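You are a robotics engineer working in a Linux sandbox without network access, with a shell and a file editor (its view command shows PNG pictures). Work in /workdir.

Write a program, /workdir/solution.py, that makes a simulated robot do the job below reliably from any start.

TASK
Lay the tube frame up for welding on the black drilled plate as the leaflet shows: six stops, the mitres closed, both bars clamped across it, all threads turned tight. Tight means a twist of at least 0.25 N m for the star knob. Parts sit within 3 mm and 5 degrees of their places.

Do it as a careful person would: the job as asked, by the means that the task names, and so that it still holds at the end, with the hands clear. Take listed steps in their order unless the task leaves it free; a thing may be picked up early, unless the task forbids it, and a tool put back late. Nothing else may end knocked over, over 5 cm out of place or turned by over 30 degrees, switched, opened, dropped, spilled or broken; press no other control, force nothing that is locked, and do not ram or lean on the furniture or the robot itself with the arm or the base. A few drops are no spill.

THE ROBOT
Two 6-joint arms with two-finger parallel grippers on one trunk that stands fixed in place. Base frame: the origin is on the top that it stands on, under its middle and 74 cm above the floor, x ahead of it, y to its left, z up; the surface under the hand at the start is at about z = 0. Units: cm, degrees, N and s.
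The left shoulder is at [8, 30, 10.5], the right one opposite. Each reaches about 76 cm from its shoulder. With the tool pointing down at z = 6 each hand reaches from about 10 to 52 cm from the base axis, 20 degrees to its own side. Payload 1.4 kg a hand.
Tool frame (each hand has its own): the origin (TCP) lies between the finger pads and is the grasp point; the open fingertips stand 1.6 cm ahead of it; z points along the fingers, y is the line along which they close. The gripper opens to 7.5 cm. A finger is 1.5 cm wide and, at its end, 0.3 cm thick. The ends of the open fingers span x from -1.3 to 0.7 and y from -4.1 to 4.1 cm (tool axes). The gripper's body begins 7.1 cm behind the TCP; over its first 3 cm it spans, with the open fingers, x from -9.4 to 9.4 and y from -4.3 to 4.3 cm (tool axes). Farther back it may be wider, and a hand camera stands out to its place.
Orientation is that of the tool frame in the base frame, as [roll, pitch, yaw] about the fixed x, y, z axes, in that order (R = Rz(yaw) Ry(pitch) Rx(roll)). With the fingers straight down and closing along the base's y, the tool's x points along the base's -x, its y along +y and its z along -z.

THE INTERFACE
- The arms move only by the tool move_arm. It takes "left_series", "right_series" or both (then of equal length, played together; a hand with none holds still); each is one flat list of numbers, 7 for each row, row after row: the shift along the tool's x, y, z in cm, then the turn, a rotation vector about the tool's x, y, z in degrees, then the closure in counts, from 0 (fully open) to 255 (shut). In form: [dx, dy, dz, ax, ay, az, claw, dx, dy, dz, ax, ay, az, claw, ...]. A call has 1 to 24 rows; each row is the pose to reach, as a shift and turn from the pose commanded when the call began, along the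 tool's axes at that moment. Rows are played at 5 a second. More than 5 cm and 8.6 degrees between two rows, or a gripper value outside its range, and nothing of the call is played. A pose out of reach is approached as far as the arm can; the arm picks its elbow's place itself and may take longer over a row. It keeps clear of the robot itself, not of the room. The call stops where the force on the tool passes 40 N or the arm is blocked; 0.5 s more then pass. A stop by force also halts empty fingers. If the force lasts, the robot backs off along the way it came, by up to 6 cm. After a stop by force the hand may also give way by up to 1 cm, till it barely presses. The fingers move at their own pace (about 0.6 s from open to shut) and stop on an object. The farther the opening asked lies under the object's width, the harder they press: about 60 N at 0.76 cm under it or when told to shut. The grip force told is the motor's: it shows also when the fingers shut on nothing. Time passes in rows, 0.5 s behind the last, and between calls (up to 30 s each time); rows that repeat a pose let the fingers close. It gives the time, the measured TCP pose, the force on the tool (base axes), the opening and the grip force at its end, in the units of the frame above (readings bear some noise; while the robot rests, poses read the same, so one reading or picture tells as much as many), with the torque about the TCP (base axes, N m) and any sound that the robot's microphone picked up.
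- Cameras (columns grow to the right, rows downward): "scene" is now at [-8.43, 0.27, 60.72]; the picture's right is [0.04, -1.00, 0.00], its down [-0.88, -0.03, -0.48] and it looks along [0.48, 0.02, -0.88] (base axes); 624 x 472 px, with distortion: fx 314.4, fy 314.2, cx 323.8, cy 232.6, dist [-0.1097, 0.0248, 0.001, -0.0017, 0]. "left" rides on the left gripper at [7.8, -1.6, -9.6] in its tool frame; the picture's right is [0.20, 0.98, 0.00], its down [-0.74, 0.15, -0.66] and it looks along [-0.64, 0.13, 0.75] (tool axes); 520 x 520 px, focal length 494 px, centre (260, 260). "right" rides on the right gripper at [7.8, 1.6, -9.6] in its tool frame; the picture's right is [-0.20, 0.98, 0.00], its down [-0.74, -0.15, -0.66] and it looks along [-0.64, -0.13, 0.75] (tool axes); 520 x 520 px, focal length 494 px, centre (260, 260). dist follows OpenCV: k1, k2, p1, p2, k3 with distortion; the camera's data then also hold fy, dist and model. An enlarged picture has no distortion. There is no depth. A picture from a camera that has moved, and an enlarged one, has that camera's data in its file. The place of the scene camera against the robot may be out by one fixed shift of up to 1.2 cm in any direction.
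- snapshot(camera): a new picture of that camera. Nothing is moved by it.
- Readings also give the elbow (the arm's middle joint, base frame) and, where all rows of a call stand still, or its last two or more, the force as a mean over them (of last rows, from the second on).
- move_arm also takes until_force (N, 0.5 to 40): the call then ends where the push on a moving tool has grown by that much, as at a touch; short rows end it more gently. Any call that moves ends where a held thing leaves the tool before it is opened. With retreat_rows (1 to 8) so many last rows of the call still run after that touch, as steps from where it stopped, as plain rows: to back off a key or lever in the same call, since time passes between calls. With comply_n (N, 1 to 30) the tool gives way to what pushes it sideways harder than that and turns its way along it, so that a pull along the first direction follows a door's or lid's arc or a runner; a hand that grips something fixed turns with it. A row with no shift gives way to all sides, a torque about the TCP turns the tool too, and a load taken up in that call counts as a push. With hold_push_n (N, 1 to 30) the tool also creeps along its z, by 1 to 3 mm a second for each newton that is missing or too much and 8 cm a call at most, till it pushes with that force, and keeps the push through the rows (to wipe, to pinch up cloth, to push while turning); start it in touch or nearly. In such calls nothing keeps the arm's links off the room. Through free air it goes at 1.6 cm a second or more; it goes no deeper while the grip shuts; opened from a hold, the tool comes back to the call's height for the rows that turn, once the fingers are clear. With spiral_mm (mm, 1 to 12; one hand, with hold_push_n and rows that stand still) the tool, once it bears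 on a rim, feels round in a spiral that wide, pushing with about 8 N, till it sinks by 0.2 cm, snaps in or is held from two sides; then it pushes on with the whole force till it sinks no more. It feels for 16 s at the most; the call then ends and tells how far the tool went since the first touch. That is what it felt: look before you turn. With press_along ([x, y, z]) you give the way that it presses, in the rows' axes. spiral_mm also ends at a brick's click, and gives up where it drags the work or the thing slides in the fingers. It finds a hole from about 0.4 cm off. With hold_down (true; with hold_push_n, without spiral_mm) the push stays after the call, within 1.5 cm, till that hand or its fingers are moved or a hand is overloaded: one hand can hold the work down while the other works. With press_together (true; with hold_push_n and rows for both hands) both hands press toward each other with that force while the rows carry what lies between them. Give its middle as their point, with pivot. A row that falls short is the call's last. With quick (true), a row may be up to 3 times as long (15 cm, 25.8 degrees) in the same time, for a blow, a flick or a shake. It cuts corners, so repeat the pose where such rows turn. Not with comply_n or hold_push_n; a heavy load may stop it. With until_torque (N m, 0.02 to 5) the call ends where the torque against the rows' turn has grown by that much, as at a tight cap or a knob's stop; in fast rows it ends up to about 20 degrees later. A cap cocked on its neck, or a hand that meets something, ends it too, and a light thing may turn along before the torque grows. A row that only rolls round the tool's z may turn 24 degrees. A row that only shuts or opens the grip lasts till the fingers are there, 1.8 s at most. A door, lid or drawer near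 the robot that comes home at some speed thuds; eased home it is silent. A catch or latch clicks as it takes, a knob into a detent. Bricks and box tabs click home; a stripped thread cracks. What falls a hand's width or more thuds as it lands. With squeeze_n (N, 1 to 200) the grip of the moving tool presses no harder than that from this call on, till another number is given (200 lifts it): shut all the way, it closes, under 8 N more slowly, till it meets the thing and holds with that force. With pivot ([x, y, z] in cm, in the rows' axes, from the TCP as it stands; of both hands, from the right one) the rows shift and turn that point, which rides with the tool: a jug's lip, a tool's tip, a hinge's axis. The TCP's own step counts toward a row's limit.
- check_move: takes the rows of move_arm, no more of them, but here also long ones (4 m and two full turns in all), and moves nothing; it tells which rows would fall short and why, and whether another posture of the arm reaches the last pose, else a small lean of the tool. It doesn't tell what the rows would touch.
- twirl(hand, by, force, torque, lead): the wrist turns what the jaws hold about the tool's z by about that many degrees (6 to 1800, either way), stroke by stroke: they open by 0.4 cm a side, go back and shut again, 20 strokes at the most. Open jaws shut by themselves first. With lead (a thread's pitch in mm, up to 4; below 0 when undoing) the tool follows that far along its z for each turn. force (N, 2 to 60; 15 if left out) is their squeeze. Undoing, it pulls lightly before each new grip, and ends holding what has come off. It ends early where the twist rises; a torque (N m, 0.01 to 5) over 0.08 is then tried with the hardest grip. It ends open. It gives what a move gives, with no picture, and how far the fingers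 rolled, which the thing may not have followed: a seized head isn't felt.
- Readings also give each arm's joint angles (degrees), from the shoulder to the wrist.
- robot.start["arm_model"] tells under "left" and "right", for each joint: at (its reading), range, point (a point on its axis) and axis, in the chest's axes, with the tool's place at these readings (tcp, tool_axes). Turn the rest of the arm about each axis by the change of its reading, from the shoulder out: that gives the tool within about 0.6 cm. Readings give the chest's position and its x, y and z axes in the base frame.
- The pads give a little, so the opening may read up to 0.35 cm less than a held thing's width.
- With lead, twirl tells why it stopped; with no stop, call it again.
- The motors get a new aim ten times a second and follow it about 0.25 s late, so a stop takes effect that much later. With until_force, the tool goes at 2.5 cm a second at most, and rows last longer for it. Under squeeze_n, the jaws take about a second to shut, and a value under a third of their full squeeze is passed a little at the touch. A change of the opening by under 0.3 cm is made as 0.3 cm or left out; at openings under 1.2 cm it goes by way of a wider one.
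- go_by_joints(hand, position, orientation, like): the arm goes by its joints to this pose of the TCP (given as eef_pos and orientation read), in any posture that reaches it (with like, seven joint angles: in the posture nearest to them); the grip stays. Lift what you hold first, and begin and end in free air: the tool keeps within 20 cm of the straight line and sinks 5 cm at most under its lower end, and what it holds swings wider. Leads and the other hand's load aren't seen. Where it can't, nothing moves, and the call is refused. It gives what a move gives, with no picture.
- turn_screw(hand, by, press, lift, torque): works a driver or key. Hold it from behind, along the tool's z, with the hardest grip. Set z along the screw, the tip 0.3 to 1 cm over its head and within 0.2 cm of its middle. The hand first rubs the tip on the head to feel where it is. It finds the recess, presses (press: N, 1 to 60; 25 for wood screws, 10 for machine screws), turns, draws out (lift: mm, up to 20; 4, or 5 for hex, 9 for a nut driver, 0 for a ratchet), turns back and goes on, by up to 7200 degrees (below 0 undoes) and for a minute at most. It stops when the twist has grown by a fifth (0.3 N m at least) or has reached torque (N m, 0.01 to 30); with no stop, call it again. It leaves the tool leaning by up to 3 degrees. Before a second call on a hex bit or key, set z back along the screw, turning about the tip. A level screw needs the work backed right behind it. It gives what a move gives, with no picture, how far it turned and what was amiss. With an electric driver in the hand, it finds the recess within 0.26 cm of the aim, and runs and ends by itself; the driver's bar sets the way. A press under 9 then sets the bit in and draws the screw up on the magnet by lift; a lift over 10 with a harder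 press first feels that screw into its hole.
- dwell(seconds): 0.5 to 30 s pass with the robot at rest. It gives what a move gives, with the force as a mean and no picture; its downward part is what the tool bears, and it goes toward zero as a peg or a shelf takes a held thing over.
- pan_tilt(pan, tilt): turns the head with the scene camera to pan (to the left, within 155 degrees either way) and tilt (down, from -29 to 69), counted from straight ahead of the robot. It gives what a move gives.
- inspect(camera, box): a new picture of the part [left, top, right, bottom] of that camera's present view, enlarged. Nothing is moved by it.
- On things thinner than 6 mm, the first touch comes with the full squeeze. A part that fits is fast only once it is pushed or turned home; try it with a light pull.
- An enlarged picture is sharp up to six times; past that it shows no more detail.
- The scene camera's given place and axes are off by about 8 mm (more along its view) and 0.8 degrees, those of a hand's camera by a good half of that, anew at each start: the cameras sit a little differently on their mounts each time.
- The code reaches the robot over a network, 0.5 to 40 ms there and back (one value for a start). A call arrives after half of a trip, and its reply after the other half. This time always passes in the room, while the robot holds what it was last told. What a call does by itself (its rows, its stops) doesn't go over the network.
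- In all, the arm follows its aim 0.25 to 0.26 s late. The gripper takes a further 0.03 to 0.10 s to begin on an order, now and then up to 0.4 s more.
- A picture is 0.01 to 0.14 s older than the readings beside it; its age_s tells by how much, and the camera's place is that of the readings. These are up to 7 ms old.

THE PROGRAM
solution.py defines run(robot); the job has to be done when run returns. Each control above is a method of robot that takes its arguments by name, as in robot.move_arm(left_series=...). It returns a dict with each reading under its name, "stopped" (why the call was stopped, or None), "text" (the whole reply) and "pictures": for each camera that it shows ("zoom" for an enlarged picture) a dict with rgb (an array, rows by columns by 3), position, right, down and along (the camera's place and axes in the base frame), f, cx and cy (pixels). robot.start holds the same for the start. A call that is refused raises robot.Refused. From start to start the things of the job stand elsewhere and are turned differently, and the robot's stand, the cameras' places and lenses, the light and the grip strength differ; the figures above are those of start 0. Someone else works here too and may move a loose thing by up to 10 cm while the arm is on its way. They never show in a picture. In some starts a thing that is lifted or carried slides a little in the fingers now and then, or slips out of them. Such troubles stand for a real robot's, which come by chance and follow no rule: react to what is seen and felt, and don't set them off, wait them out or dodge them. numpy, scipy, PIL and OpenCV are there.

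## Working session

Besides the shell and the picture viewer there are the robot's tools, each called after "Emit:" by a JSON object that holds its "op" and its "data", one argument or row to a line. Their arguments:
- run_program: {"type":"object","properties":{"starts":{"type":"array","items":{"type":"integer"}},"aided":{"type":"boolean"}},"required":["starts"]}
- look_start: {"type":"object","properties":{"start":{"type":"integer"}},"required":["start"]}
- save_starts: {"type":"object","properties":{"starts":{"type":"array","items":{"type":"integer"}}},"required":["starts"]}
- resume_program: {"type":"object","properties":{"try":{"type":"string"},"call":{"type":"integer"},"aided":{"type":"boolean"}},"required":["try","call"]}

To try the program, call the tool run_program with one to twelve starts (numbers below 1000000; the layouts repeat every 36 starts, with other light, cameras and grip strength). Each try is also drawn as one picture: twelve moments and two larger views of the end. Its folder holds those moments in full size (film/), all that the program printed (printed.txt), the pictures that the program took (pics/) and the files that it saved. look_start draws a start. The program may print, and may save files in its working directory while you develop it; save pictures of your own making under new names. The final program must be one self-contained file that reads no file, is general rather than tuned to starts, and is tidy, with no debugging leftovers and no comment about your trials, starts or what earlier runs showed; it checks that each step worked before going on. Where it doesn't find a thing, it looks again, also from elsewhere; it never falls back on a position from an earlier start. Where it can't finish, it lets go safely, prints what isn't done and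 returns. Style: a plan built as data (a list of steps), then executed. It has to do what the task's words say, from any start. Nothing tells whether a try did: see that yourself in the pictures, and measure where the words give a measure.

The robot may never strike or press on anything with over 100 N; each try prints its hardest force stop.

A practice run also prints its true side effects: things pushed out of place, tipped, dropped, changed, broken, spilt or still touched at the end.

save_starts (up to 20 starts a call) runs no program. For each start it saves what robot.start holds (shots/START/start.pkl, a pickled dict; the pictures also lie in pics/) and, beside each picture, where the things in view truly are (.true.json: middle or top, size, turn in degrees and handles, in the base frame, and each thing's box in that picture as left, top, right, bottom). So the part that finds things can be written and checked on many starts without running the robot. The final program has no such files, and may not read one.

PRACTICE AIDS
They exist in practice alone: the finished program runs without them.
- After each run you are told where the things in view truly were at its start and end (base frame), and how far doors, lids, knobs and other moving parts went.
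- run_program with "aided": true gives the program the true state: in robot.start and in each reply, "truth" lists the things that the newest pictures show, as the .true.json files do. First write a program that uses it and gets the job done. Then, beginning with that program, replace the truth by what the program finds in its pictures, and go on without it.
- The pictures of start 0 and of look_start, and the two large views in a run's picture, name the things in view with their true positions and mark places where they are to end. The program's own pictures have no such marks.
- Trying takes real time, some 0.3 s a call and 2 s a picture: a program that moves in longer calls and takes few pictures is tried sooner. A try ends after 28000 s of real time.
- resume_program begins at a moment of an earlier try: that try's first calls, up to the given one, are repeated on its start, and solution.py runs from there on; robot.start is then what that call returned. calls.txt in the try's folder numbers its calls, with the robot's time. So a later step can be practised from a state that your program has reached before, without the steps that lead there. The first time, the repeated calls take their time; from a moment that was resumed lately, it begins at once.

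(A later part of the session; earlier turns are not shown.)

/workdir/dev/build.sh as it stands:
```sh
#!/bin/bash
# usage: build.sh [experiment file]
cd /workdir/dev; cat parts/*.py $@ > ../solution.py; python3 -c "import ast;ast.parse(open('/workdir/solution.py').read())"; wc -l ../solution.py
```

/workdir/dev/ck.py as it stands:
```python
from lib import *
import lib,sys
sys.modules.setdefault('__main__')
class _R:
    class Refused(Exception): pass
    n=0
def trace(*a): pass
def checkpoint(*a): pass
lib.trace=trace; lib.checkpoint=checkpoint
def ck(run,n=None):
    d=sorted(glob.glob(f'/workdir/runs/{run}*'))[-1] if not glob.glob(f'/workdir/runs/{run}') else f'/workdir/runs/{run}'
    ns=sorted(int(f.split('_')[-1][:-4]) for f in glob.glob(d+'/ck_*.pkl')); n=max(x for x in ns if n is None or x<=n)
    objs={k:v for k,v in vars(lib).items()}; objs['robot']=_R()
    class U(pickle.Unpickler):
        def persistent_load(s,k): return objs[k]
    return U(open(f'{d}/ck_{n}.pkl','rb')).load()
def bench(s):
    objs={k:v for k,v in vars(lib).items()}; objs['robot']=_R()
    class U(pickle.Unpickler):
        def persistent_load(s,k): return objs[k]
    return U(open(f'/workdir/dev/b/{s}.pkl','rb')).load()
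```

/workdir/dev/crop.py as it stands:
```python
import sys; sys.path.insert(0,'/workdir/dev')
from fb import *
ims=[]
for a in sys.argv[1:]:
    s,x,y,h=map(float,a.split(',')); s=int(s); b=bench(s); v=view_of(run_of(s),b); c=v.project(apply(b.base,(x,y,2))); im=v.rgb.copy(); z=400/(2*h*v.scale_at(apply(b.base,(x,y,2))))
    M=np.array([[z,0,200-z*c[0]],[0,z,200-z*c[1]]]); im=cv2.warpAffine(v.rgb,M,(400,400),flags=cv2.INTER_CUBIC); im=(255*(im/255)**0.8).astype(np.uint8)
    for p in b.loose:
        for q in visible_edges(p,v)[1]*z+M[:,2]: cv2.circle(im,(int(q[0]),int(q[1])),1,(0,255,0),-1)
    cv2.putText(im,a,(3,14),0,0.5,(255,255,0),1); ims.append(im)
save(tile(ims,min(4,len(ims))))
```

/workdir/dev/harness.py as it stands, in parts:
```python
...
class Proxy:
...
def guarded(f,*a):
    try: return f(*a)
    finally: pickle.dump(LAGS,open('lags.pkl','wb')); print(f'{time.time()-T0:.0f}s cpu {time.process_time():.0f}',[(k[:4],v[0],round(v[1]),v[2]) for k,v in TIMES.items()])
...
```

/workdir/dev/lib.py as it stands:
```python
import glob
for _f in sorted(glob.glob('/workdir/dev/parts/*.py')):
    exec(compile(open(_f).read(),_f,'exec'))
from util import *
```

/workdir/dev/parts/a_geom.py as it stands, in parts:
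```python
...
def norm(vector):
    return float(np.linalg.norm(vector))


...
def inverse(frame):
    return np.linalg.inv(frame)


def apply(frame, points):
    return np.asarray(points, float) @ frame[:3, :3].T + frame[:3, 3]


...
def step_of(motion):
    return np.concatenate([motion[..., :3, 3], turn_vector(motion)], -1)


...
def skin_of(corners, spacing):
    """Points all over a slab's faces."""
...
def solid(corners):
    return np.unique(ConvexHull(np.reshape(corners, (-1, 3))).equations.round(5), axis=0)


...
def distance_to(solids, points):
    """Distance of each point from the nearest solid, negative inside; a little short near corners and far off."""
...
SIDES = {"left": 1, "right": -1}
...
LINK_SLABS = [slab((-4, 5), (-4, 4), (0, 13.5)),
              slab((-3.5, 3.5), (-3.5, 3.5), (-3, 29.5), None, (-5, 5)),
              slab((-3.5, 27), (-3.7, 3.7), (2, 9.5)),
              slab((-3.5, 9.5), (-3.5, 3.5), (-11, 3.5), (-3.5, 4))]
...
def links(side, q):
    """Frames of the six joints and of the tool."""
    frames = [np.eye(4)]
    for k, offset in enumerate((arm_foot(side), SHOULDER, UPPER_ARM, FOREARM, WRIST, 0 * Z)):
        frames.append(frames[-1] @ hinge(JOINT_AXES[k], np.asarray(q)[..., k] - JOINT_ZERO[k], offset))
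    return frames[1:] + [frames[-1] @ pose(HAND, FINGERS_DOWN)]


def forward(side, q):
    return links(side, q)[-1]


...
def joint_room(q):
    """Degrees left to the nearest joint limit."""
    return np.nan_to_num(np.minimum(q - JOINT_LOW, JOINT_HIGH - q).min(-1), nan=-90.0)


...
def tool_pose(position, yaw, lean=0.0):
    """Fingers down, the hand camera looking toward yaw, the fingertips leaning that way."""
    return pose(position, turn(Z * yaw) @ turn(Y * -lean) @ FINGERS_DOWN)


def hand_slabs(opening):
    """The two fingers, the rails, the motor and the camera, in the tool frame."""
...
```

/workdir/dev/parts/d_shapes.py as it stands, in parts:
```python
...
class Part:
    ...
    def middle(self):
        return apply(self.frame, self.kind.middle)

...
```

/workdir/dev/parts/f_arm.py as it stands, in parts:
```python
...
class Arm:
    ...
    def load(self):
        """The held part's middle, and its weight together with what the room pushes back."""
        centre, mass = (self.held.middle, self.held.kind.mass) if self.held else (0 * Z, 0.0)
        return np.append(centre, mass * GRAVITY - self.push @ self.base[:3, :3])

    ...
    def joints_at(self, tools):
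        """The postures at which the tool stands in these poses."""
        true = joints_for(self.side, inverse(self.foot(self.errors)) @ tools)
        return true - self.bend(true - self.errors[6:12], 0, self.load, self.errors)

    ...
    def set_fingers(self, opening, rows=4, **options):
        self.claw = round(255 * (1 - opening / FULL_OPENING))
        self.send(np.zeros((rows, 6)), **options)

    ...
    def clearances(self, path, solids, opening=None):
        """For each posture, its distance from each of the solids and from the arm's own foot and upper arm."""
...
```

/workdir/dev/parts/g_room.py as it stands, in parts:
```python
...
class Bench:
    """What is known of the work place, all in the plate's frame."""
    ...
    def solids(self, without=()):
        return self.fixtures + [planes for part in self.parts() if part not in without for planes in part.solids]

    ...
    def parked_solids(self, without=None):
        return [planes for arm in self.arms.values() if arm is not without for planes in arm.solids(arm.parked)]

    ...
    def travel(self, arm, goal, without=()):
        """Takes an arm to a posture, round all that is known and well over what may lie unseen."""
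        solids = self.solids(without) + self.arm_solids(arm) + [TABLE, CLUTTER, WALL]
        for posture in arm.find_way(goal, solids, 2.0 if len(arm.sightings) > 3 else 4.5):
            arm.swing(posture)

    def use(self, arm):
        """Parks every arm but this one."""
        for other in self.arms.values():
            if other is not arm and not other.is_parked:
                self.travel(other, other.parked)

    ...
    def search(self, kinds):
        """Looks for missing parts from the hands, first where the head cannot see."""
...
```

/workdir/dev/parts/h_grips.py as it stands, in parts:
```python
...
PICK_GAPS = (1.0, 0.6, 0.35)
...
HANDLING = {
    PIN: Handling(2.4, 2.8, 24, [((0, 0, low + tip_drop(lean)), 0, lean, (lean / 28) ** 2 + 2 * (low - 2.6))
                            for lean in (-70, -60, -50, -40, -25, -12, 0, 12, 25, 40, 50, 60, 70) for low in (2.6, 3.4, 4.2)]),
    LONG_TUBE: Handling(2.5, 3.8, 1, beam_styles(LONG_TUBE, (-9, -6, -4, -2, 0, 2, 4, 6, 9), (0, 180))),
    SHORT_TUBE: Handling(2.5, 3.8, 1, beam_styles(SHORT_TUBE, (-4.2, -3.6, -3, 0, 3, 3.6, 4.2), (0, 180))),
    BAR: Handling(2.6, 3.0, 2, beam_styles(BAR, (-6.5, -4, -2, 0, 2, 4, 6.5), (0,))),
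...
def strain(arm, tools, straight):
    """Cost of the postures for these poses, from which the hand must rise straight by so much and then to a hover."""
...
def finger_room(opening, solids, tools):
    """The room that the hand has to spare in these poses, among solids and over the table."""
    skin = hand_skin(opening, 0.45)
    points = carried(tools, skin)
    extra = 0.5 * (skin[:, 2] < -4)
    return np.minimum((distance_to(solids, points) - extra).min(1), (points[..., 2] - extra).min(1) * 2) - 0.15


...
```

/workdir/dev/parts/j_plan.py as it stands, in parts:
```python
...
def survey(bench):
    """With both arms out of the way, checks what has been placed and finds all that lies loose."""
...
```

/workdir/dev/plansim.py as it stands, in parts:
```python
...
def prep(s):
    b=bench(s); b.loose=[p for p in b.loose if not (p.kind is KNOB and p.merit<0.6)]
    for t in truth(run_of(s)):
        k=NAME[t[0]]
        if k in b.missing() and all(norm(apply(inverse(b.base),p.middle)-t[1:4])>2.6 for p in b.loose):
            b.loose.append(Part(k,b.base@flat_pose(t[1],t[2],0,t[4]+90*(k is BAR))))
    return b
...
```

```bash
cd /workdir/dev; cat > why.py <<'E'
import sys; sys.path.insert(0,'/workdir/dev')
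from plansim import *
def why(b,p):
    h=HANDLING[p.kind]; tools=p.frame@h.spins@h.grips[:,None]; b.loose=[q for q in b.loose if q is p or q.kind is not p.kind]
    for a in b.arms.values():
        jr=joint_room(a.joints_at(tools)); st=np.isfinite(strain(a,tools,1.5)); print(' ',a.side,'ik',(jr>2).sum(),'strain',st.sum(),end=' ')
        ok=jr>0
        if ok.any():
            near=b.solids([p]); room=np.max([finger_room(h.width+2*g,near,tools[ok]) for g in PICK_GAPS],0); cl=a.clearances(a.joints_at(tools[ok]),b.fixtures[-3:]+b.parked_solids(a),h.width+2); far=cl.min(1)
            print('room',(room>0).sum(),'far',(far>1).sum(),'all',((room>0)&(far>1)&st[ok]).sum())
            sc=np.minimum(np.minimum(room*3,far-1),(jr[ok]-2)/5)
            for i in np.argsort(-sc)[:3]: print('     ',a.joints_at(tools[ok][i]).round(),'room %.2f far %.1f(%d)'%(room[i],far[i],cl[i].argmin()),st[ok][i],(inverse(b.base)@tools[ok][i])[:3,2].round(2),tools[ok][i][2,1].round(2))
        else: print()
CASES=((3,(15,-33)),(12,(49,-17)),(16,(14,-32)),(19,(16,-31)),(22,(16,-32)),(25,(14,-32)),(17,(43,-38)),(18,(15,-15)),(24,(14,-8)),(28,(34,-43)),(30,(45,-18)),(31,(51,-11)))
def case(s,xy):
    b=prep(s); return b,min(b.loose,key=lambda p:norm(apply(inverse(b.base),p.middle)[:2]-xy))
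if __name__=='__main__':
  for s,xy in CASES:
    b,p=case(s,xy); print('start',s,'plate',p.middle.round(1),'base',apply(inverse(b.base),p.middle).round(1),'axis',(inverse(b.base)@p.frame)[:3,2].round(2)); why(b,p)
E
export OMP_NUM_THREADS=1 OPENBLAS_NUM_THREADS=1; python3 why.py;  python3 crop.py 3,15,-33,14 12,49,-17,14 16,14,-32,14 19,16,-31,14 22,16,-32,14 25,14,-32,14 17,43,-38,14 18,15,-15,14 24,14,-8,14 28,34,-43,14 30,45,-18,14 31,51,-11,14
```

```text
start 3 plate [-19.9 -23.6   1.2] base [ 15.5 -32.7   1.2] axis [-1.   -0.03  0.  ]
  left ik 137 strain 133 room 0 far 0 all 0
      [-93.  74.  22.  54.  23. -85.] room -2.56 far -3.8(8) False [ 0.36 -0.46 -0.81] 0.5
      [-93.  73.  24.  52.  22. -86.] room -2.56 far -3.7(8) True [ 0.36 -0.46 -0.81] 0.5
      [-92.  72.  26.  51.  22. -87.] room -2.56 far -3.6(8) True [ 0.36 -0.46 -0.81] 0.5
  right ik 402 strain 349 room 0 far 2 all 0
      [-127.  -55.  165.   82.   16.  -50.] room -1.11 far -3.6(12) False [ 0.34  0.01 -0.94] 0.0
      [-74. -72. 163.  77.  39.  72.] room -1.11 far -3.6(12) True [ 0.64  0.02 -0.77] -0.0
      [-24. -59. 159.  61.   9.  24.] room -1.24 far -3.7(12) True [ 0.34  0.01 -0.94] -0.0
start 12 plate [13.6 11.5  1.5] base [ 49.1 -17.4   1.5] axis [0. 0. 1.]
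  left ik 0 strain 0 
  right ik 146 strain 145 room 0 far 118 all 0
      [ 16.  40.  69.  58.  -3. -16.] room -0.01 far 1.9(2) True [ 0.21 -0.   -0.98] 0.0
      [ 16.  40.  70.  56.  -3. -16.] room -0.16 far 1.5(2) True [ 0.21 -0.   -0.98] 0.0
      [ 17.  28.  89.  37.  -7. -16.] room -0.28 far 4.1(2) True [ 0.42  0.   -0.91] 0.0
start 16 plate [-20.9 -23.9   2.7] base [ 14.4 -31.9   2.7] axis [-0. -0.  1.]
  left ik 72 strain 68 room 21 far 0 all 0
      [-78.  51.  56.  23. -20. -17.] room -0.10 far -0.9(8) True [-0.19 -0.74 -0.64] 0.0
      [-78.  51.  55.  25. -20. -17.] room 0.70 far -0.9(8) True [-0.19 -0.74 -0.64] 0.0
      [-81.  62.  34.  43.  -5.  -6.] room 1.52 far -1.2(8) True [ 0.01 -0.64 -0.77] 0.0
  right ik 531 strain 333 room 329 far 7 all 0
      [-14.  11. 128.  80.   0.  -0.] room -0.38 far -0.1(13) False [-0.62  0.16 -0.77] 0.0
      [ 15. -23. 144.  68.  -6.  30.] room 1.22 far -0.4(13) True [-0.14 -0.15 -0.98] -0.0
      [-48. -12. 139.  74.  11. -24.] room 2.34 far -0.4(13) True [-0.11  0.41 -0.91] 0.0
start 19 plate [-19.3 -20.9   2.7] base [ 15.8 -31.2   2.7] axis [-0. -0.  1.]
  left ik 75 strain 72 room 25 far 6 all 0
      [-79.  43.  80.  -5. -11.  -6.] room -0.27 far -0.1(8) True [-0.01 -0.87 -0.5 ] 0.0
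      [-79.  42.  79.  -3. -11.  -6.] room -0.21 far -0.1(8) True [-0.01 -0.87 -0.5 ] 0.0
      [-76.  51.  55.  25. -22. -20.] room -0.22 far -0.1(8) True [-0.21 -0.74 -0.64] 0.0
  right ik 538 strain 388 room 329 far 22 all 0
      [-44. -10. 140.  71.  13. -30.] room 1.54 far 0.4(12) True [-0.1   0.41 -0.91] 0.0
      [ 28. -10. 139.  71. -13.  29.] room -0.22 far 0.4(13) True [-0.22 -0.36 -0.91] -0.0
      [ 28. -10. 138.  73. -13.  29.] room 0.58 far 0.3(13) True [-0.22 -0.36 -0.91] -0.0
start 22 plate [-18.4  -2.9   2.7] base [ 15.7 -32.4   2.7] axis [ 0. -0.  1.]
  left ik 64 strain 61 room 20 far 0 all 0
      [-80.  68.  22.  49.  -7.  -8.] room 1.81 far -0.3(8) False [-0.   -0.64 -0.77] -0.0
      [-79.  51.  59.  18.  -8.  -7.] room 1.25 far -0.3(8) True [-0.01 -0.77 -0.64] -0.0
      [-79.  51.  58.  20.  -8.  -7.] room 1.90 far -0.3(8) True [-0.01 -0.77 -0.64] -0.0
  right ik 536 strain 388 room 319 far 21 all 0
      [ 11. -21. 139.  71.  -7.  33.] room 1.12 far 0.5(13) True [-0.15 -0.15 -0.98] 0.0
      [-40. -21. 143.  67.   7. -34.] room 0.92 far 0.3(13) True [-0.05  0.2  -0.98] -0.0
      [-40. -22. 140.  71.   7. -34.] room 1.75 far 0.3(13) True [-0.05  0.2  -0.98] -0.0
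start 25 plate [-20.8  -2.5   2.7] base [ 13.6 -31.8   2.7] axis [0. 0. 1.]
  left ik 74 strain 66 room 29 far 0 all 0
      [-78.  53.  51.  29. -25. -23.] room 0.01 far -1.2(8) True [-0.28 -0.71 -0.64] -0.0
      [-80.  43.  78.  -2. -14.  -9.] room 1.37 far -1.3(8) True [-0.1  -0.86 -0.5 ] -0.0
      [-78.  53.  53.  27. -25. -23.] room -0.47 far -1.3(8) True [-0.28 -0.71 -0.64] -0.0
  right ik 509 strain 297 room 296 far 0 all 0
      [ 13. -25. 141.  74.  -5.  25.] room 1.90 far -1.0(13) True [-0.16 -0.13 -0.98] 0.0
      [-40. -25. 142.  74.   5. -26.] room 2.42 far -1.0(13) True [-0.08  0.19 -0.98] -0.0
      [ 27. -14. 141.  75. -11.  25.] room 0.57 far -1.1(12) True [-0.25 -0.34 -0.91] 0.0
start 17 plate [  8.4 -19.    1.2] base [ 43.1 -39.    1.2] axis [ 1. -0. -0.]
  left ik 0 strain 0 
  right ik 0 strain 0 
start 18 plate [-18.7 -16.2   1.2] base [ 14.9 -15.5   1.2] axis [ 0.81  0.58 -0.  ]
  left ik 265 strain 259 room 0 far 263 all 0
      [-72.  38.  78.  52. -28. -69.] room -1.24 far 5.8(9) True [-0.41 -0.29 -0.87] 0.0
      [-71.  38.  79.  52. -29. -70.] room -1.24 far 6.3(9) True [-0.41 -0.29 -0.87] 0.0
      [-70.  37.  79.  53. -29. -72.] room -1.24 far 6.8(9) True [-0.41 -0.29 -0.87] 0.0
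  right ik 68 strain 63 room 0 far 82 all 0
      [ 63.  25. 113.  73. -15. -37.] room -2.82 far 5.4(0) True [-0.   -0.58 -0.81] -0.5
      [ 35.  17. 124.  62.  28.  12.] room -2.82 far 4.2(13) True [-0.55  0.18 -0.81] 0.5
      [ 62.  26. 111.  74. -16. -36.] room -2.82 far 5.1(0) True [-0.   -0.58 -0.81] -0.5
start 24 plate [-20.5 -29.7   1.2] base [14.  -8.2  1.2] axis [-0.96  0.27 -0.  ]
  left ik 260 strain 252 room 0 far 0 all 0
      [ -95.   34.   91.   64.   22. -101.] room -1.99 far -1.5(0) True [ 0.4   0.14 -0.91] -0.26
      [-84.  38.  79.  68.  24.  67.] room -2.12 far -0.8(0) True [ 0.4   0.14 -0.91] 0.26
      [-85.  37.  80.  68.  24.  68.] room -2.12 far -1.2(0) True [ 0.4   0.14 -0.91] 0.26
  right ik 168 strain 157 room 0 far 0 all 0
      [ 99.  -4. 142.  36. -24.  63.] room -1.99 far -1.7(1) True [ 0.4   0.14 -0.91] -0.26
      [ 76. -18. 145.  37. -21. -92.] room -2.12 far -0.8(0) True [ 0.4   0.14 -0.91] 0.26
      [ 79. -17. 145.  37. -21. -95.] room -2.12 far -1.2(0) True [ 0.4   0.14 -0.91] 0.26
start 28 plate [  0.4 -38.7   1.2] base [ 34.2 -43.3   1.2] axis [ 0.11 -0.99 -0.  ]
  left ik 0 strain 0 
  right ik 56 strain 52 room 0 far 60 all 0
      [-42.  41.  84.  77.  19. -38.] room -1.04 far 11.1(13) True [-0.06  0.5  -0.87] 0.0
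      [-43.  43.  82.  78.  19. -37.] room -1.04 far 10.9(13) True [-0.06  0.5  -0.87] 0.0
      [-43.  44.  79.  79.  19. -36.] room -1.04 far 10.7(13) True [-0.06  0.5  -0.87] 0.0
start 30 plate [ 10.8 -29.4   1.2] base [ 44.6 -18.1   1.2] axis [ 1.   -0.03 -0.  ]
  left ik 3 strain 3 room 0 far 0 all 0
      [-37.  70.  78. -60. -75. -90.] room -7.38 far -0.6(2) True [-0.37 -0.93  0.  ] 1.0
      [-36.  71.  75. -58. -76. -90.] room -7.38 far -1.3(2) True [-0.37 -0.93  0.  ] 1.0
      [-35.  75.  65. -52. -87. -90.] room -7.38 far -2.3(2) False [-0.53 -0.85  0.  ] 1.0
  right ik 0 strain 0 
start 31 plate [16.6 -6.5  2.7] base [ 51.2 -11.5   2.7] axis [-0. -0.  1.]
  left ik 82 strain 75 room 1 far 0 all 0
      [-46.  65.  22.  54.  19.  24.] room -0.22 far 0.4(2) False [ 0.62 -0.17 -0.77] 0.0
      [-46.  64.  28.  51.  19.  24.] room -0.22 far 0.0(2) False [ 0.62 -0.17 -0.77] 0.0
      [-44.  58.  38.  43.   9.  10.] room 0.02 far -0.0(2) True [ 0.55 -0.33 -0.77] 0.0
  right ik 272 strain 252 room 5 far 0 all 0
      [ 26.  25.  93.  23. -17. -21.] room 0.05 far 0.9(2) True [ 0.64 -0.01 -0.77] 0.0
      [ 26.  26.  94.  22. -17. -21.] room 0.05 far 0.5(2) True [ 0.64 -0.01 -0.77] 0.0
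      [24. 24. 96. 19. -6. -7.] room 0.36 far 0.4(2) True [ 0.62  0.16 -0.77] 0.0
```

View /tmp/m.png

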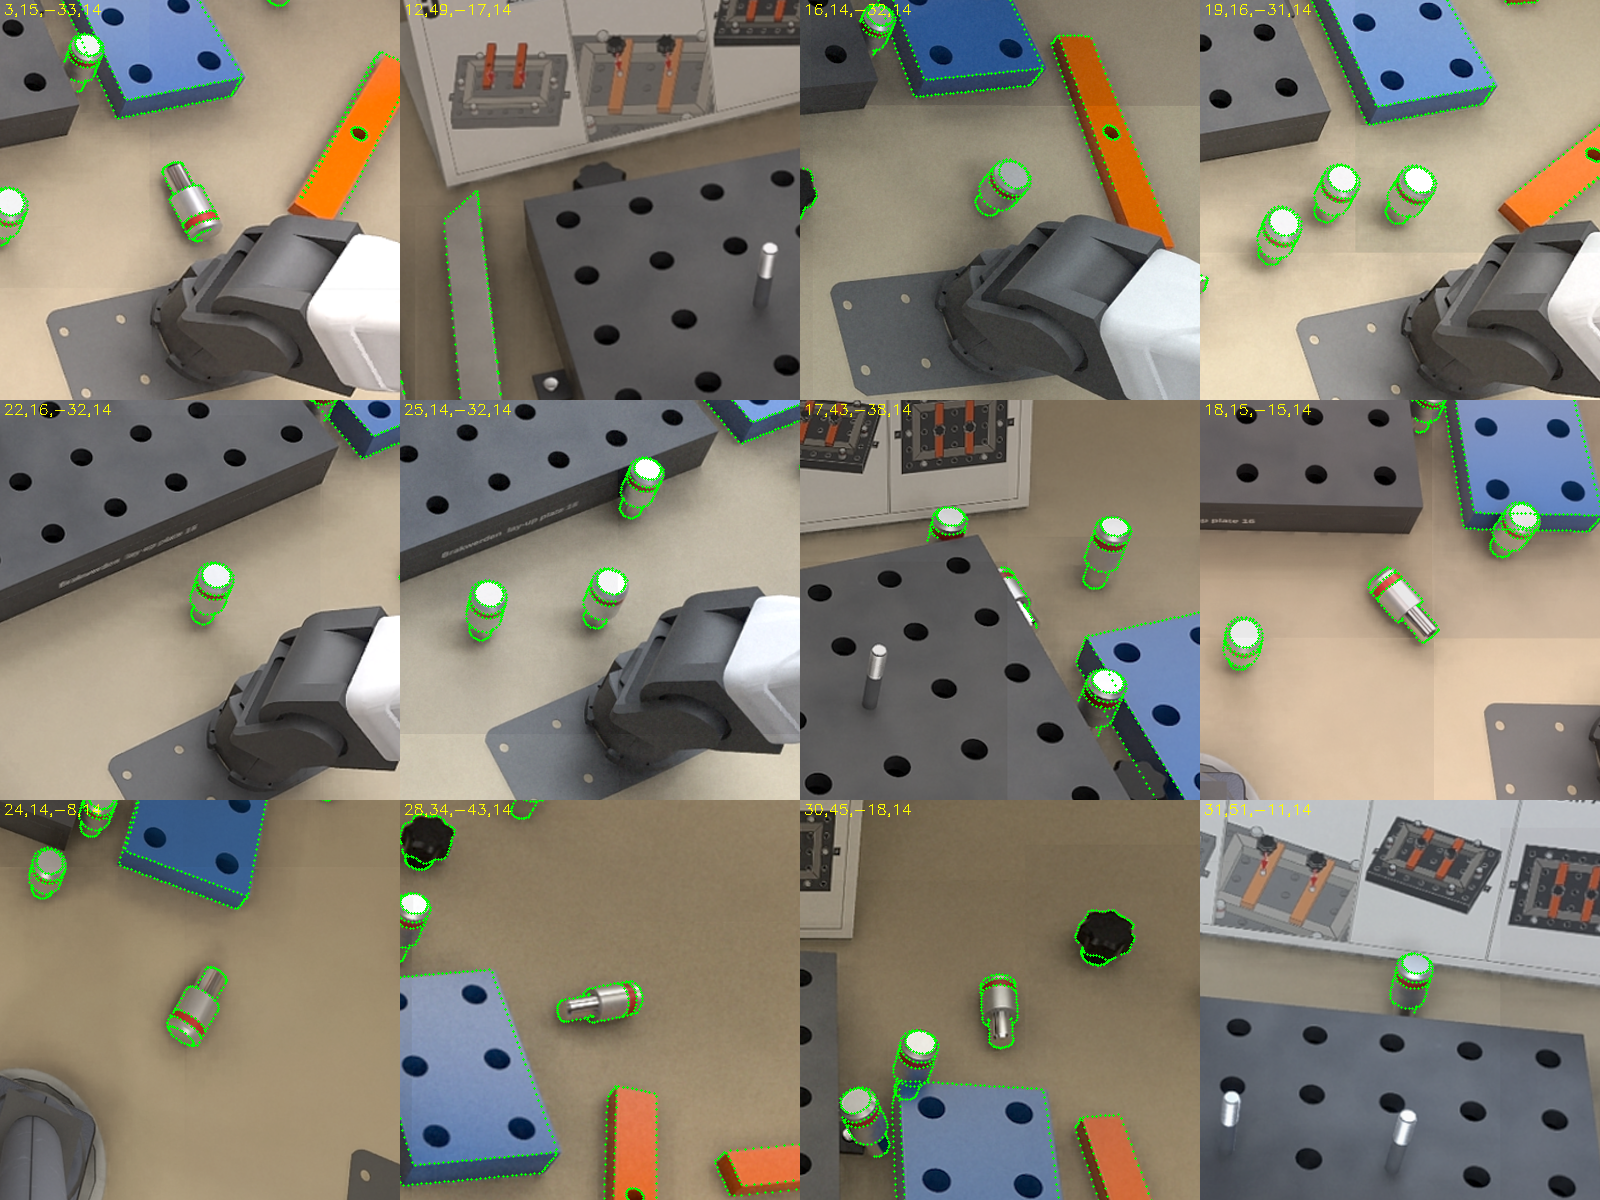

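```bash
cd /workdir/dev; cat > expK.py <<'E'
def main(robot):
    b=Bench(robot); survey(b); rng=np.random.default_rng(1); out=[]
    for side in ('right','left'):
        arm=b.arms[side]; b.use(arm); arm.set_fingers(4.0)
        home=b.base@(tool_pose((26,-30,16),0,0) if side=='right' else tool_pose((20,-18,18),-75,40))
        b.travel(arm,arm.joints_at(home))
        n=6000
        tools=np.array([b.base@tool_pose((rng.uniform(12,18),rng.uniform(-35,-25),rng.uniform(2,10)),rng.uniform(-100,100) if side=='right' else rng.uniform(-140,-20),rng.uniform(-40,40) if side=='right' else rng.uniform(25,70)) for _ in range(n)])
        q=arm.joints_at(tools); ok=joint_room(q)>4; q=q[ok][:1500]
        cl=arm.clearances(q,b.parked_solids(arm)); far=cl.min(1); q=q[(far>-2.5)&(far<3)][:170]; far=far[(far>-2.5)&(far<3)][:170]
        for qq,f in zip(q,far):
            rows=step_of(inverse(arm.aim)@forward(side,np.linspace(arm.q,qq,7)[1:])); rows=np.column_stack([rows,np.full(len(rows),arm.claw)])
            r=robot.check_move(**{side+'_series':rows.ravel().tolist()}); out.append((side,qq,f,r['text'],{s:a.q for s,a in b.arms.items()}))
        pickle.dump(out,open('keep.pkl','wb'))
    b.use(None)
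def run(robot): guarded(main,Proxy(robot))
E
./build.sh harness.py expK.py
```

```text
2505 ../solution.py
```

Emit:
{"op": "run_program", "data": {
  "starts": [25],
  "aided": true
}}

```text
start 25: the program ran to its end; ended at 113 s after 382 calls; force stops 0; side effects: none; picture: runs/032_start25/film.png
truly, at the start (base frame, cm): stop pin middle [49.0, -49.1, 2.7], turned -74.0 degrees; stop pin middle [20.6, -39.0, 2.7], turned 56.0 degrees; stop pin middle [13.7, -31.5, 2.7], turned 136.0 degrees; stop pin middle [18.1, -54.2, 2.7], turned -165.0 degrees; stop pin middle [16.2, -23.6, 2.7], turned -120.0 degrees; stop pin middle [51.8, -74.4, 2.7], turned -8.0 degrees; long mitred tube middle [25.1, -8.0, 1.3], turned 18.0 degrees; long mitred tube middle [31.3, 2.4, 1.3], turned -6.0 degrees; short mitred tube middle [20.0, 10.6, 1.3], turned -1.0 degrees; short mitred tube middle [25.3, 22.7, 1.3], turned 68.0 degrees; orange clamp bar middle [34.0, -67.6, 0.7], turned -90.0 degrees; orange clamp bar middle [32.0, -72.9, 0.7], turned -98.0 degrees; star knob middle [20.8, -80.1, 1.5], turned -145.0 degrees; star knob middle [42.2, -58.3, 1.5], turned 14.0 degrees
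truly, at the end (base frame, cm): stop pin middle [49.0, -49.1, 2.7], turned -74.0 degrees; stop pin middle [20.6, -39.0, 2.7], turned 56.0 degrees; stop pin middle [13.7, -31.5, 2.7], turned 136.0 degrees; stop pin middle [18.1, -54.2, 2.7], turned -165.0 degrees; stop pin middle [16.2, -23.6, 2.7], turned -120.0 degrees; stop pin middle [51.8, -74.4, 2.7], turned -8.0 degrees; long mitred tube middle [25.1, -8.0, 1.3], turned 18.0 degrees; long mitred tube middle [31.3, 2.4, 1.3], turned -6.0 degrees; short mitred tube middle [20.0, 10.6, 1.3], turned -1.0 degrees; short mitred tube middle [25.3, 22.7, 1.3], turned 68.0 degrees; orange clamp bar middle [34.0, -67.6, 0.7], turned -90.0 degrees; orange clamp bar middle [32.0, -72.9, 0.7], turned -98.0 degrees; star knob middle [20.8, -80.1, 1.5], turned -145.0 degrees; star knob middle [42.2, -58.3, 1.5], turned 14.0 degrees
224s cpu 43 [('insp', 24, 30, 0), ('go_b', 2, 14, 0), ('move', 16, 79, 304), ('chec', 340, 60, 2040)]
```

```bash
cd /workdir/dev; python3 - <<'E'
from ck import *
import re,collections
o=pickle.load(open('/workdir/runs/032_start25/keep.pkl','rb'))
print(collections.Counter(re.sub(r'[-\d.]+','N',x[3])[:330] for x in o).most_common(8))
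for side in SIDES:
    for lo in np.arange(-2.5,3,0.5):
        s=[x for x in o if x[0]==side and lo<=x[2]<lo+0.5]; print(side,lo,len(s),sum('short' in x[3] for x in s))
E
```

```text
[('every row is in reach', 207), ("right hand would fall short: row N (row N: the arm would meet the robot's body; short by N cm and N degrees; no clear posture reaches the last pose from here; it does with the tool turned by [N, N, N] degrees about the base axes)", 52), ("left hand would fall short: row N (row N: the arm would meet the robot's body; short by N cm and N degrees; no clear posture reaches the last pose from here; it does with the tool turned by [N, N, N] degrees about the base axes)", 27), ("right hand would fall short: row N, N (row N: the arm would meet the robot's body; short by N cm and N degrees; no clear posture reaches the last pose from here; it does with the tool turned by [N, N, N] degrees about the base axes)", 17), ("right hand would fall short: row N (row N: the arm would meet the robot's body; short by N cm and N degrees; no clear posture reaches the last pose from here)", 11), ('left hand would fall short: row N (row N: the arm would meet the other arm; short by N cm and N degrees; no clear posture reaches the last pose from here; it does with the tool turned by [N, N, N] degrees about the base axes)', 10), ("right hand would fall short: row N, N (row N: the arm would meet the robot's body; short by N cm and N degrees; no clear posture reaches the last pose from here)", 7), ("left hand would fall short: row N (row N: the arm would meet the robot's body; short by N cm and N degrees; no clear posture reaches the last pose from here)", 6)]
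left -2.5 8 8
left -2.0 20 13
left -1.5 17 7
left -1.0 20 7
left -0.5 21 5
left 0.0 23 3
left 0.5 15 0
left 1.0 17 2
left 1.5 11 1
left 2.0 9 0
left 2.5 9 0
right -2.5 17 16
right -2.0 26 20
right -1.5 25 23
right -1.0 32 20
right -0.5 24 6
right 0.0 20 2
right 0.5 12 0
right 1.0 9 0
right 1.5 4 0
right 2.0 1 0
right 2.5 0 0
```

```bash
cd /workdir/dev; cat > keep.py <<'E'
from ck import *
import re,collections
o=pickle.load(open('/workdir/runs/032_start25/keep.pkl','rb'))
sl=hand_slabs(4.0); sk=[skin_of(c,0.7) for c in sl]
names=['f0','f1','rail','motor','cam']
def local(x):
    side,q,f,t,qs=x; fr=links(side,q); own=links('right',q if side=='right' else qs['right'])
    return [[apply(inverse(own[k])@fr[-1],s) for s in sk] for k in (0,1)],fr
if __name__=='__main__':
  for side in SIDES:
    rows=[]
    for x in o:
        if x[0]!=side: continue
        L,fr=local(x); best=min(((distance_to([solid(LINK_SLABS[k])],L[k][j]).min(),k,j) for k in (0,1) for j in range(5)))
        d=distance_to([solid(LINK_SLABS[best[1]])],L[best[1]][best[2]]); i=d.argmin()
        m=re.search(r'meet the (\w+).*?short by ([\d.]+)',x[3]); rows.append((best[1],best[2],round(float(best[0]),1),round(float(x[2]),1),L[best[1]][best[2]][i].round(1).tolist(),sk[best[2]][i].round(1).tolist(),m.groups() if m else ''))
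    for r in sorted(rows):
        if (r[-1] and r[2]>-1.3) or (not r[-1] and r[2]<-0.9): print(side,r[0],names[r[1]],*r[2:])
E
python3 keep.py | head -120
```

```text
left 0 f0 -1.7 -1.9 [-2.1, 2.1, 11.8] [-6.3, -3.9, -3.9] 
left 0 f0 -1.5 -1.6 [-2.5, 2.5, 11.6] [-0.8, -3.2, -1.3] 
left 0 f0 -1.3 -1.5 [-2.7, 2.5, 11.7] [-5.3, -3.8, -3.6] 
left 0 f0 -1.3 -1.4 [-2.7, 2.5, 12.0] [-1.5, -3.7, -3.2] 
left 0 f0 -1.2 -2.3 [-1.6, 2.7, 12.3] [0.7, -2.0, -3.6] ('other', '1.7')
left 0 f0 -1.1 -1.1 [-2.9, 2.7, 12.3] [-3.7, -3.5, -2.5] 
left 0 f0 -1.0 -2.3 [-1.3, 3.0, 12.4] [0.7, -3.7, -3.2] ('other', '0.4')
left 0 f0 -1.0 -1.3 [-3.0, 2.8, 12.4] [0.7, -3.8, -3.6] 
left 0 f0 -1.0 -1.2 [-3.0, 2.9, 12.2] [-5.1, -3.6, -2.8] 
left 0 f0 -1.0 -1.0 [-3.0, 3.0, 12.4] [-3.0, -3.3, -1.7] 
left 0 f0 -1.0 -0.9 [-3.0, 3.0, 12.4] [-2.8, -2.9, -0.2] 
left 0 f0 -0.4 -0.4 [-3.6, -2.1, 13.0] [-8.3, -3.8, -3.6] ('robot', '0.8')
left 0 rail -1.7 -2.0 [-2.3, 1.4, 11.8] [-4.7, -4.4, -4.3] 
left 0 rail -1.6 -1.3 [-2.4, 2.4, 10.8] [-3.3, -4.4, -4.3] 
left 0 rail -1.5 -1.6 [-2.5, 0.2, 11.7] [0.7, -4.4, -7.3] 
left 0 rail -1.5 -1.6 [-2.5, 2.1, 12.0] [0.0, -4.4, -4.3] 
left 0 rail -1.4 -1.7 [-2.5, 2.0, 12.1] [-5.4, -4.4, -4.3] 
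left 0 rail -1.4 -1.2 [-2.6, 2.3, 11.9] [-4.0, -4.4, -4.3] 
left 0 rail -1.4 -1.2 [-2.6, 2.6, 12.0] [-0.6, -4.4, -7.3] 
left 0 rail -1.2 -0.9 [-2.8, 2.7, 10.0] [-1.3, -4.4, -7.3] ('robot', '3.1')
left 0 rail -1.2 -0.9 [-2.8, 2.8, 11.7] [-1.3, -4.4, -4.3] 
left 0 rail -1.1 -0.9 [-2.9, 2.2, 12.2] [-0.6, -4.4, -4.3] 
left 0 rail -1.1 -0.8 [-2.9, 2.8, 9.2] [-0.6, -4.4, -6.7] ('robot', '3.5')
left 0 rail -1.1 -0.7 [-2.9, -2.7, 7.0] [0.0, -4.4, -4.3] ('robot', '1.2')
left 0 rail -1.0 -1.0 [-3.0, 2.9, 12.0] [-6.7, -4.4, -4.9] 
left 0 rail -1.0 -0.8 [-3.0, 1.5, 12.2] [-2.7, -4.4, -4.3] ('robot', '1.6')
left 0 rail -0.8 -0.5 [-3.2, 3.1, 12.0] [0.0, -4.4, -7.9] ('robot', '1.9')
left 0 rail -0.8 -0.5 [-3.2, 3.1, 12.2] [0.0, -4.4, -6.1] ('robot', '1.1')
left 0 rail -0.6 -1.1 [-3.4, 3.3, 12.9] [0.7, -3.7, -7.3] ('robot', '0.4')
left 0 rail -0.4 -0.1 [-3.6, -2.4, 11.9] [0.7, -4.4, -8.5] ('robot', '0.9')
left 0 rail -0.3 -0.0 [-3.7, -2.0, 7.4] [0.7, -4.4, -4.3] ('robot', '0.4')
left 0 rail -0.3 0.0 [-3.7, 0.5, 10.0] [0.7, -4.4, -8.5] ('robot', '2.8')
left 0 rail -0.2 0.1 [-3.8, 3.5, 6.4] [0.7, -4.4, -4.3] ('robot', '0.9')
left 0 rail -0.0 0.4 [-4.0, -1.5, 6.2] [0.7, -4.4, -4.3] ('robot', '2.2')
left 0 rail 0.7 1.1 [-4.7, -1.5, 7.8] [0.7, -4.4, -8.5] ('robot', '1.0')
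left 0 rail 0.9 1.2 [-4.9, -0.4, 10.0] [0.7, -4.4, -8.5] ('robot', '1.5')
left 0 rail 1.3 1.7 [-5.3, -2.4, 8.6] [0.7, -4.4, -8.5] ('robot', '2.5')
left 0 cam -1.0 -0.5 [-3.0, -3.0, 10.0] [4.8, -3.0, -9.2] 
left 0 cam -0.7 -0.3 [-3.3, -3.3, 8.4] [5.5, -3.0, -9.2] ('robot', '0.7')
right 1 f0 -1.0 -1.0 [2.5, 2.6, -1.6] [0.4, -2.9, -0.2] ('robot', '1.1')
right 1 f0 -0.9 -1.2 [2.6, -1.7, -2.0] [0.2, -3.6, -2.8] ('robot', '1.6')
right 1 f0 -0.9 -1.1 [2.6, 1.4, -2.1] [0.7, -3.1, -1.0] ('robot', '1.4')
right 1 f0 -0.8 -1.2 [2.5, 2.7, -2.0] [-1.6, -3.4, -2.1] ('robot', '1.0')
right 1 f0 -0.6 -0.9 [2.9, 1.4, -2.2] [0.7, -3.8, -3.6] ('robot', '1.3')
right 1 f0 -0.4 -0.5 [3.1, 0.5, -2.5] [0.7, -3.5, -2.5] ('robot', '1.0')
right 1 f0 -0.3 -0.7 [3.2, 0.4, -2.5] [0.7, -3.6, -2.8] ('robot', '1.0')
right 1 f0 -0.2 -0.4 [3.3, 2.3, -2.8] [0.7, -3.4, -2.1] ('robot', '0.5')
right 1 f0 -0.1 -0.3 [3.3, 2.0, -2.9] [0.7, -3.5, -2.5] ('robot', '0.4')
right 1 f1 -1.1 -1.4 [2.2, 2.4, -1.9] [0.7, 2.8, -1.3] ('robot', '1.5')
right 1 f1 -0.8 -1.1 [2.5, 0.0, -2.2] [0.7, 3.1, -1.0] ('robot', '1.6')
right 1 f1 -0.2 -0.7 [3.3, -1.4, -2.5] [0.7, 3.8, -3.6] ('robot', '0.9')
right 1 f1 -0.1 -0.5 [3.4, -1.9, -2.6] [0.7, 3.3, -1.7] ('robot', '0.4')
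right 1 rail -1.1 -1.5 [2.4, 0.3, -1.5] [0.7, 4.4, -4.3] ('robot', '2.0')
right 1 rail -1.1 -1.4 [2.4, -0.6, -1.7] [0.7, -4.4, -5.5] ('robot', '2.1')
right 1 rail -1.1 -1.2 [2.4, -2.4, -1.8] [0.7, -3.7, -4.3] ('robot', '1.1')
right 1 rail -1.1 -1.2 [2.4, 1.9, -1.8] [0.7, -4.4, -7.9] ('robot', '2.8')
right 1 rail -1.0 -1.0 [2.3, 2.5, -2.0] [0.0, -4.4, -6.1] ('robot', '1.9')
right 1 rail -0.9 -1.1 [2.5, 2.7, -1.9] [-0.6, -4.4, -6.7] ('robot', '2.2')
right 1 rail -0.9 -1.0 [2.4, -2.5, -2.1] [-1.3, -4.4, -6.1] ('robot', '2.3')
right 1 rail -0.8 -0.8 [2.7, 1.2, -2.2] [0.0, 4.4, -7.9] ('robot', '2.2')
right 1 rail -0.6 -0.7 [2.7, -0.6, -2.4] [0.7, -4.4, -7.3] ('robot', '1.5')
right 1 rail -0.6 -0.6 [2.8, -1.3, -2.4] [0.7, -4.4, -4.3] ('robot', '0.9')
right 1 rail -0.6 -0.5 [2.8, -2.9, -2.4] [-0.6, 4.4, -5.5] ('robot', '0.6')
right 1 rail -0.3 -0.3 [3.2, -2.8, -2.2] [-1.3, 4.4, -6.1] ('robot', '0.5')
right 1 rail 0.1 -0.4 [3.6, 1.4, -2.5] [0.7, 4.4, -4.3] ('robot', '0.3')
right 1 rail 0.1 0.2 [3.6, -1.0, -3.1] [0.7, 4.4, -7.3] ('robot', '0.5')
right 1 rail 0.2 0.0 [3.5, -0.2, -3.2] [0.7, 4.4, -6.1] ('robot', '0.4')
right 1 cam -2.1 -2.3 [1.4, 0.6, 5.5] [9.6, -3.0, -9.2] 
right 1 cam -1.9 -1.8 [1.5, 1.9, 3.3] [7.5, -3.0, -9.9] 
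right 1 cam -1.8 -1.9 [1.7, 2.0, 6.5] [9.6, -3.0, -9.2] 
right 1 cam -1.7 -1.7 [1.5, 2.1, 3.3] [6.8, -3.0, -9.2] 
right 1 cam -1.6 -1.7 [1.7, 2.1, 1.8] [6.2, -3.0, -9.9] 
right 1 cam -1.4 -1.7 [2.1, 0.0, 6.7] [9.6, -3.0, -9.2] 
right 1 cam -1.4 -1.7 [2.1, 2.0, 1.3] [6.2, -3.0, -9.2] 
right 1 cam -1.2 -1.4 [2.3, 2.6, 9.7] [9.6, 3.0, -9.2] ('robot', '1.6')
right 1 cam -1.1 -1.3 [2.4, 1.9, 9.4] [9.6, -3.0, -9.2] 
right 1 cam -1.0 -1.4 [2.5, -1.2, 4.8] [9.6, 3.0, -9.2] ('robot', '1.2')
right 1 cam -1.0 -1.1 [2.4, -2.9, 7.5] [8.9, 3.0, -9.9] ('robot', '0.3')
right 1 cam -1.0 -0.9 [2.5, -3.2, 11.4] [9.6, 3.0, -9.9] ('robot', '0.9')
right 1 cam -1.0 -0.9 [2.5, 3.0, 9.0] [8.2, -3.0, -9.2] ('robot', '1.2')
right 1 cam -1.0 -0.8 [2.5, -2.5, 3.7] [6.8, 3.0, -9.2] ('robot', '2.2')
right 1 cam -0.9 -0.9 [2.6, -2.7, -1.3] [5.5, 3.0, -9.2] ('robot', '1.5')
right 1 cam -0.8 -1.0 [2.7, 0.3, 7.3] [9.6, 3.0, -9.2] ('robot', '0.3')
right 1 cam -0.8 -0.8 [2.7, -3.0, 6.0] [9.6, 3.0, -9.9] ('robot', '0.5')
right 1 cam -0.8 -0.7 [2.7, -2.6, -1.7] [3.4, 3.0, -10.6] ('robot', '1.9')
right 1 cam -0.7 -0.8 [2.8, -2.7, 1.2] [6.8, 3.0, -9.2] ('robot', '2.7')
right 1 cam -0.6 -0.6 [2.8, -3.4, 9.7] [8.9, 3.0, -9.9] ('robot', '0.8')
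right 1 cam -0.6 -0.6 [2.8, 3.2, 3.5] [6.2, -3.0, -10.6] ('robot', '0.4')
right 1 cam -0.6 -0.5 [2.7, -3.3, 6.4] [8.9, 3.0, -9.9] ('robot', '0.6')
right 1 cam -0.5 -0.2 [2.6, 2.9, -2.5] [3.4, -3.0, -9.9] ('robot', '1.3')
right 1 cam -0.2 -0.1 [3.2, -3.8, 7.0] [8.2, 3.0, -12.6] ('robot', '1.3')
```

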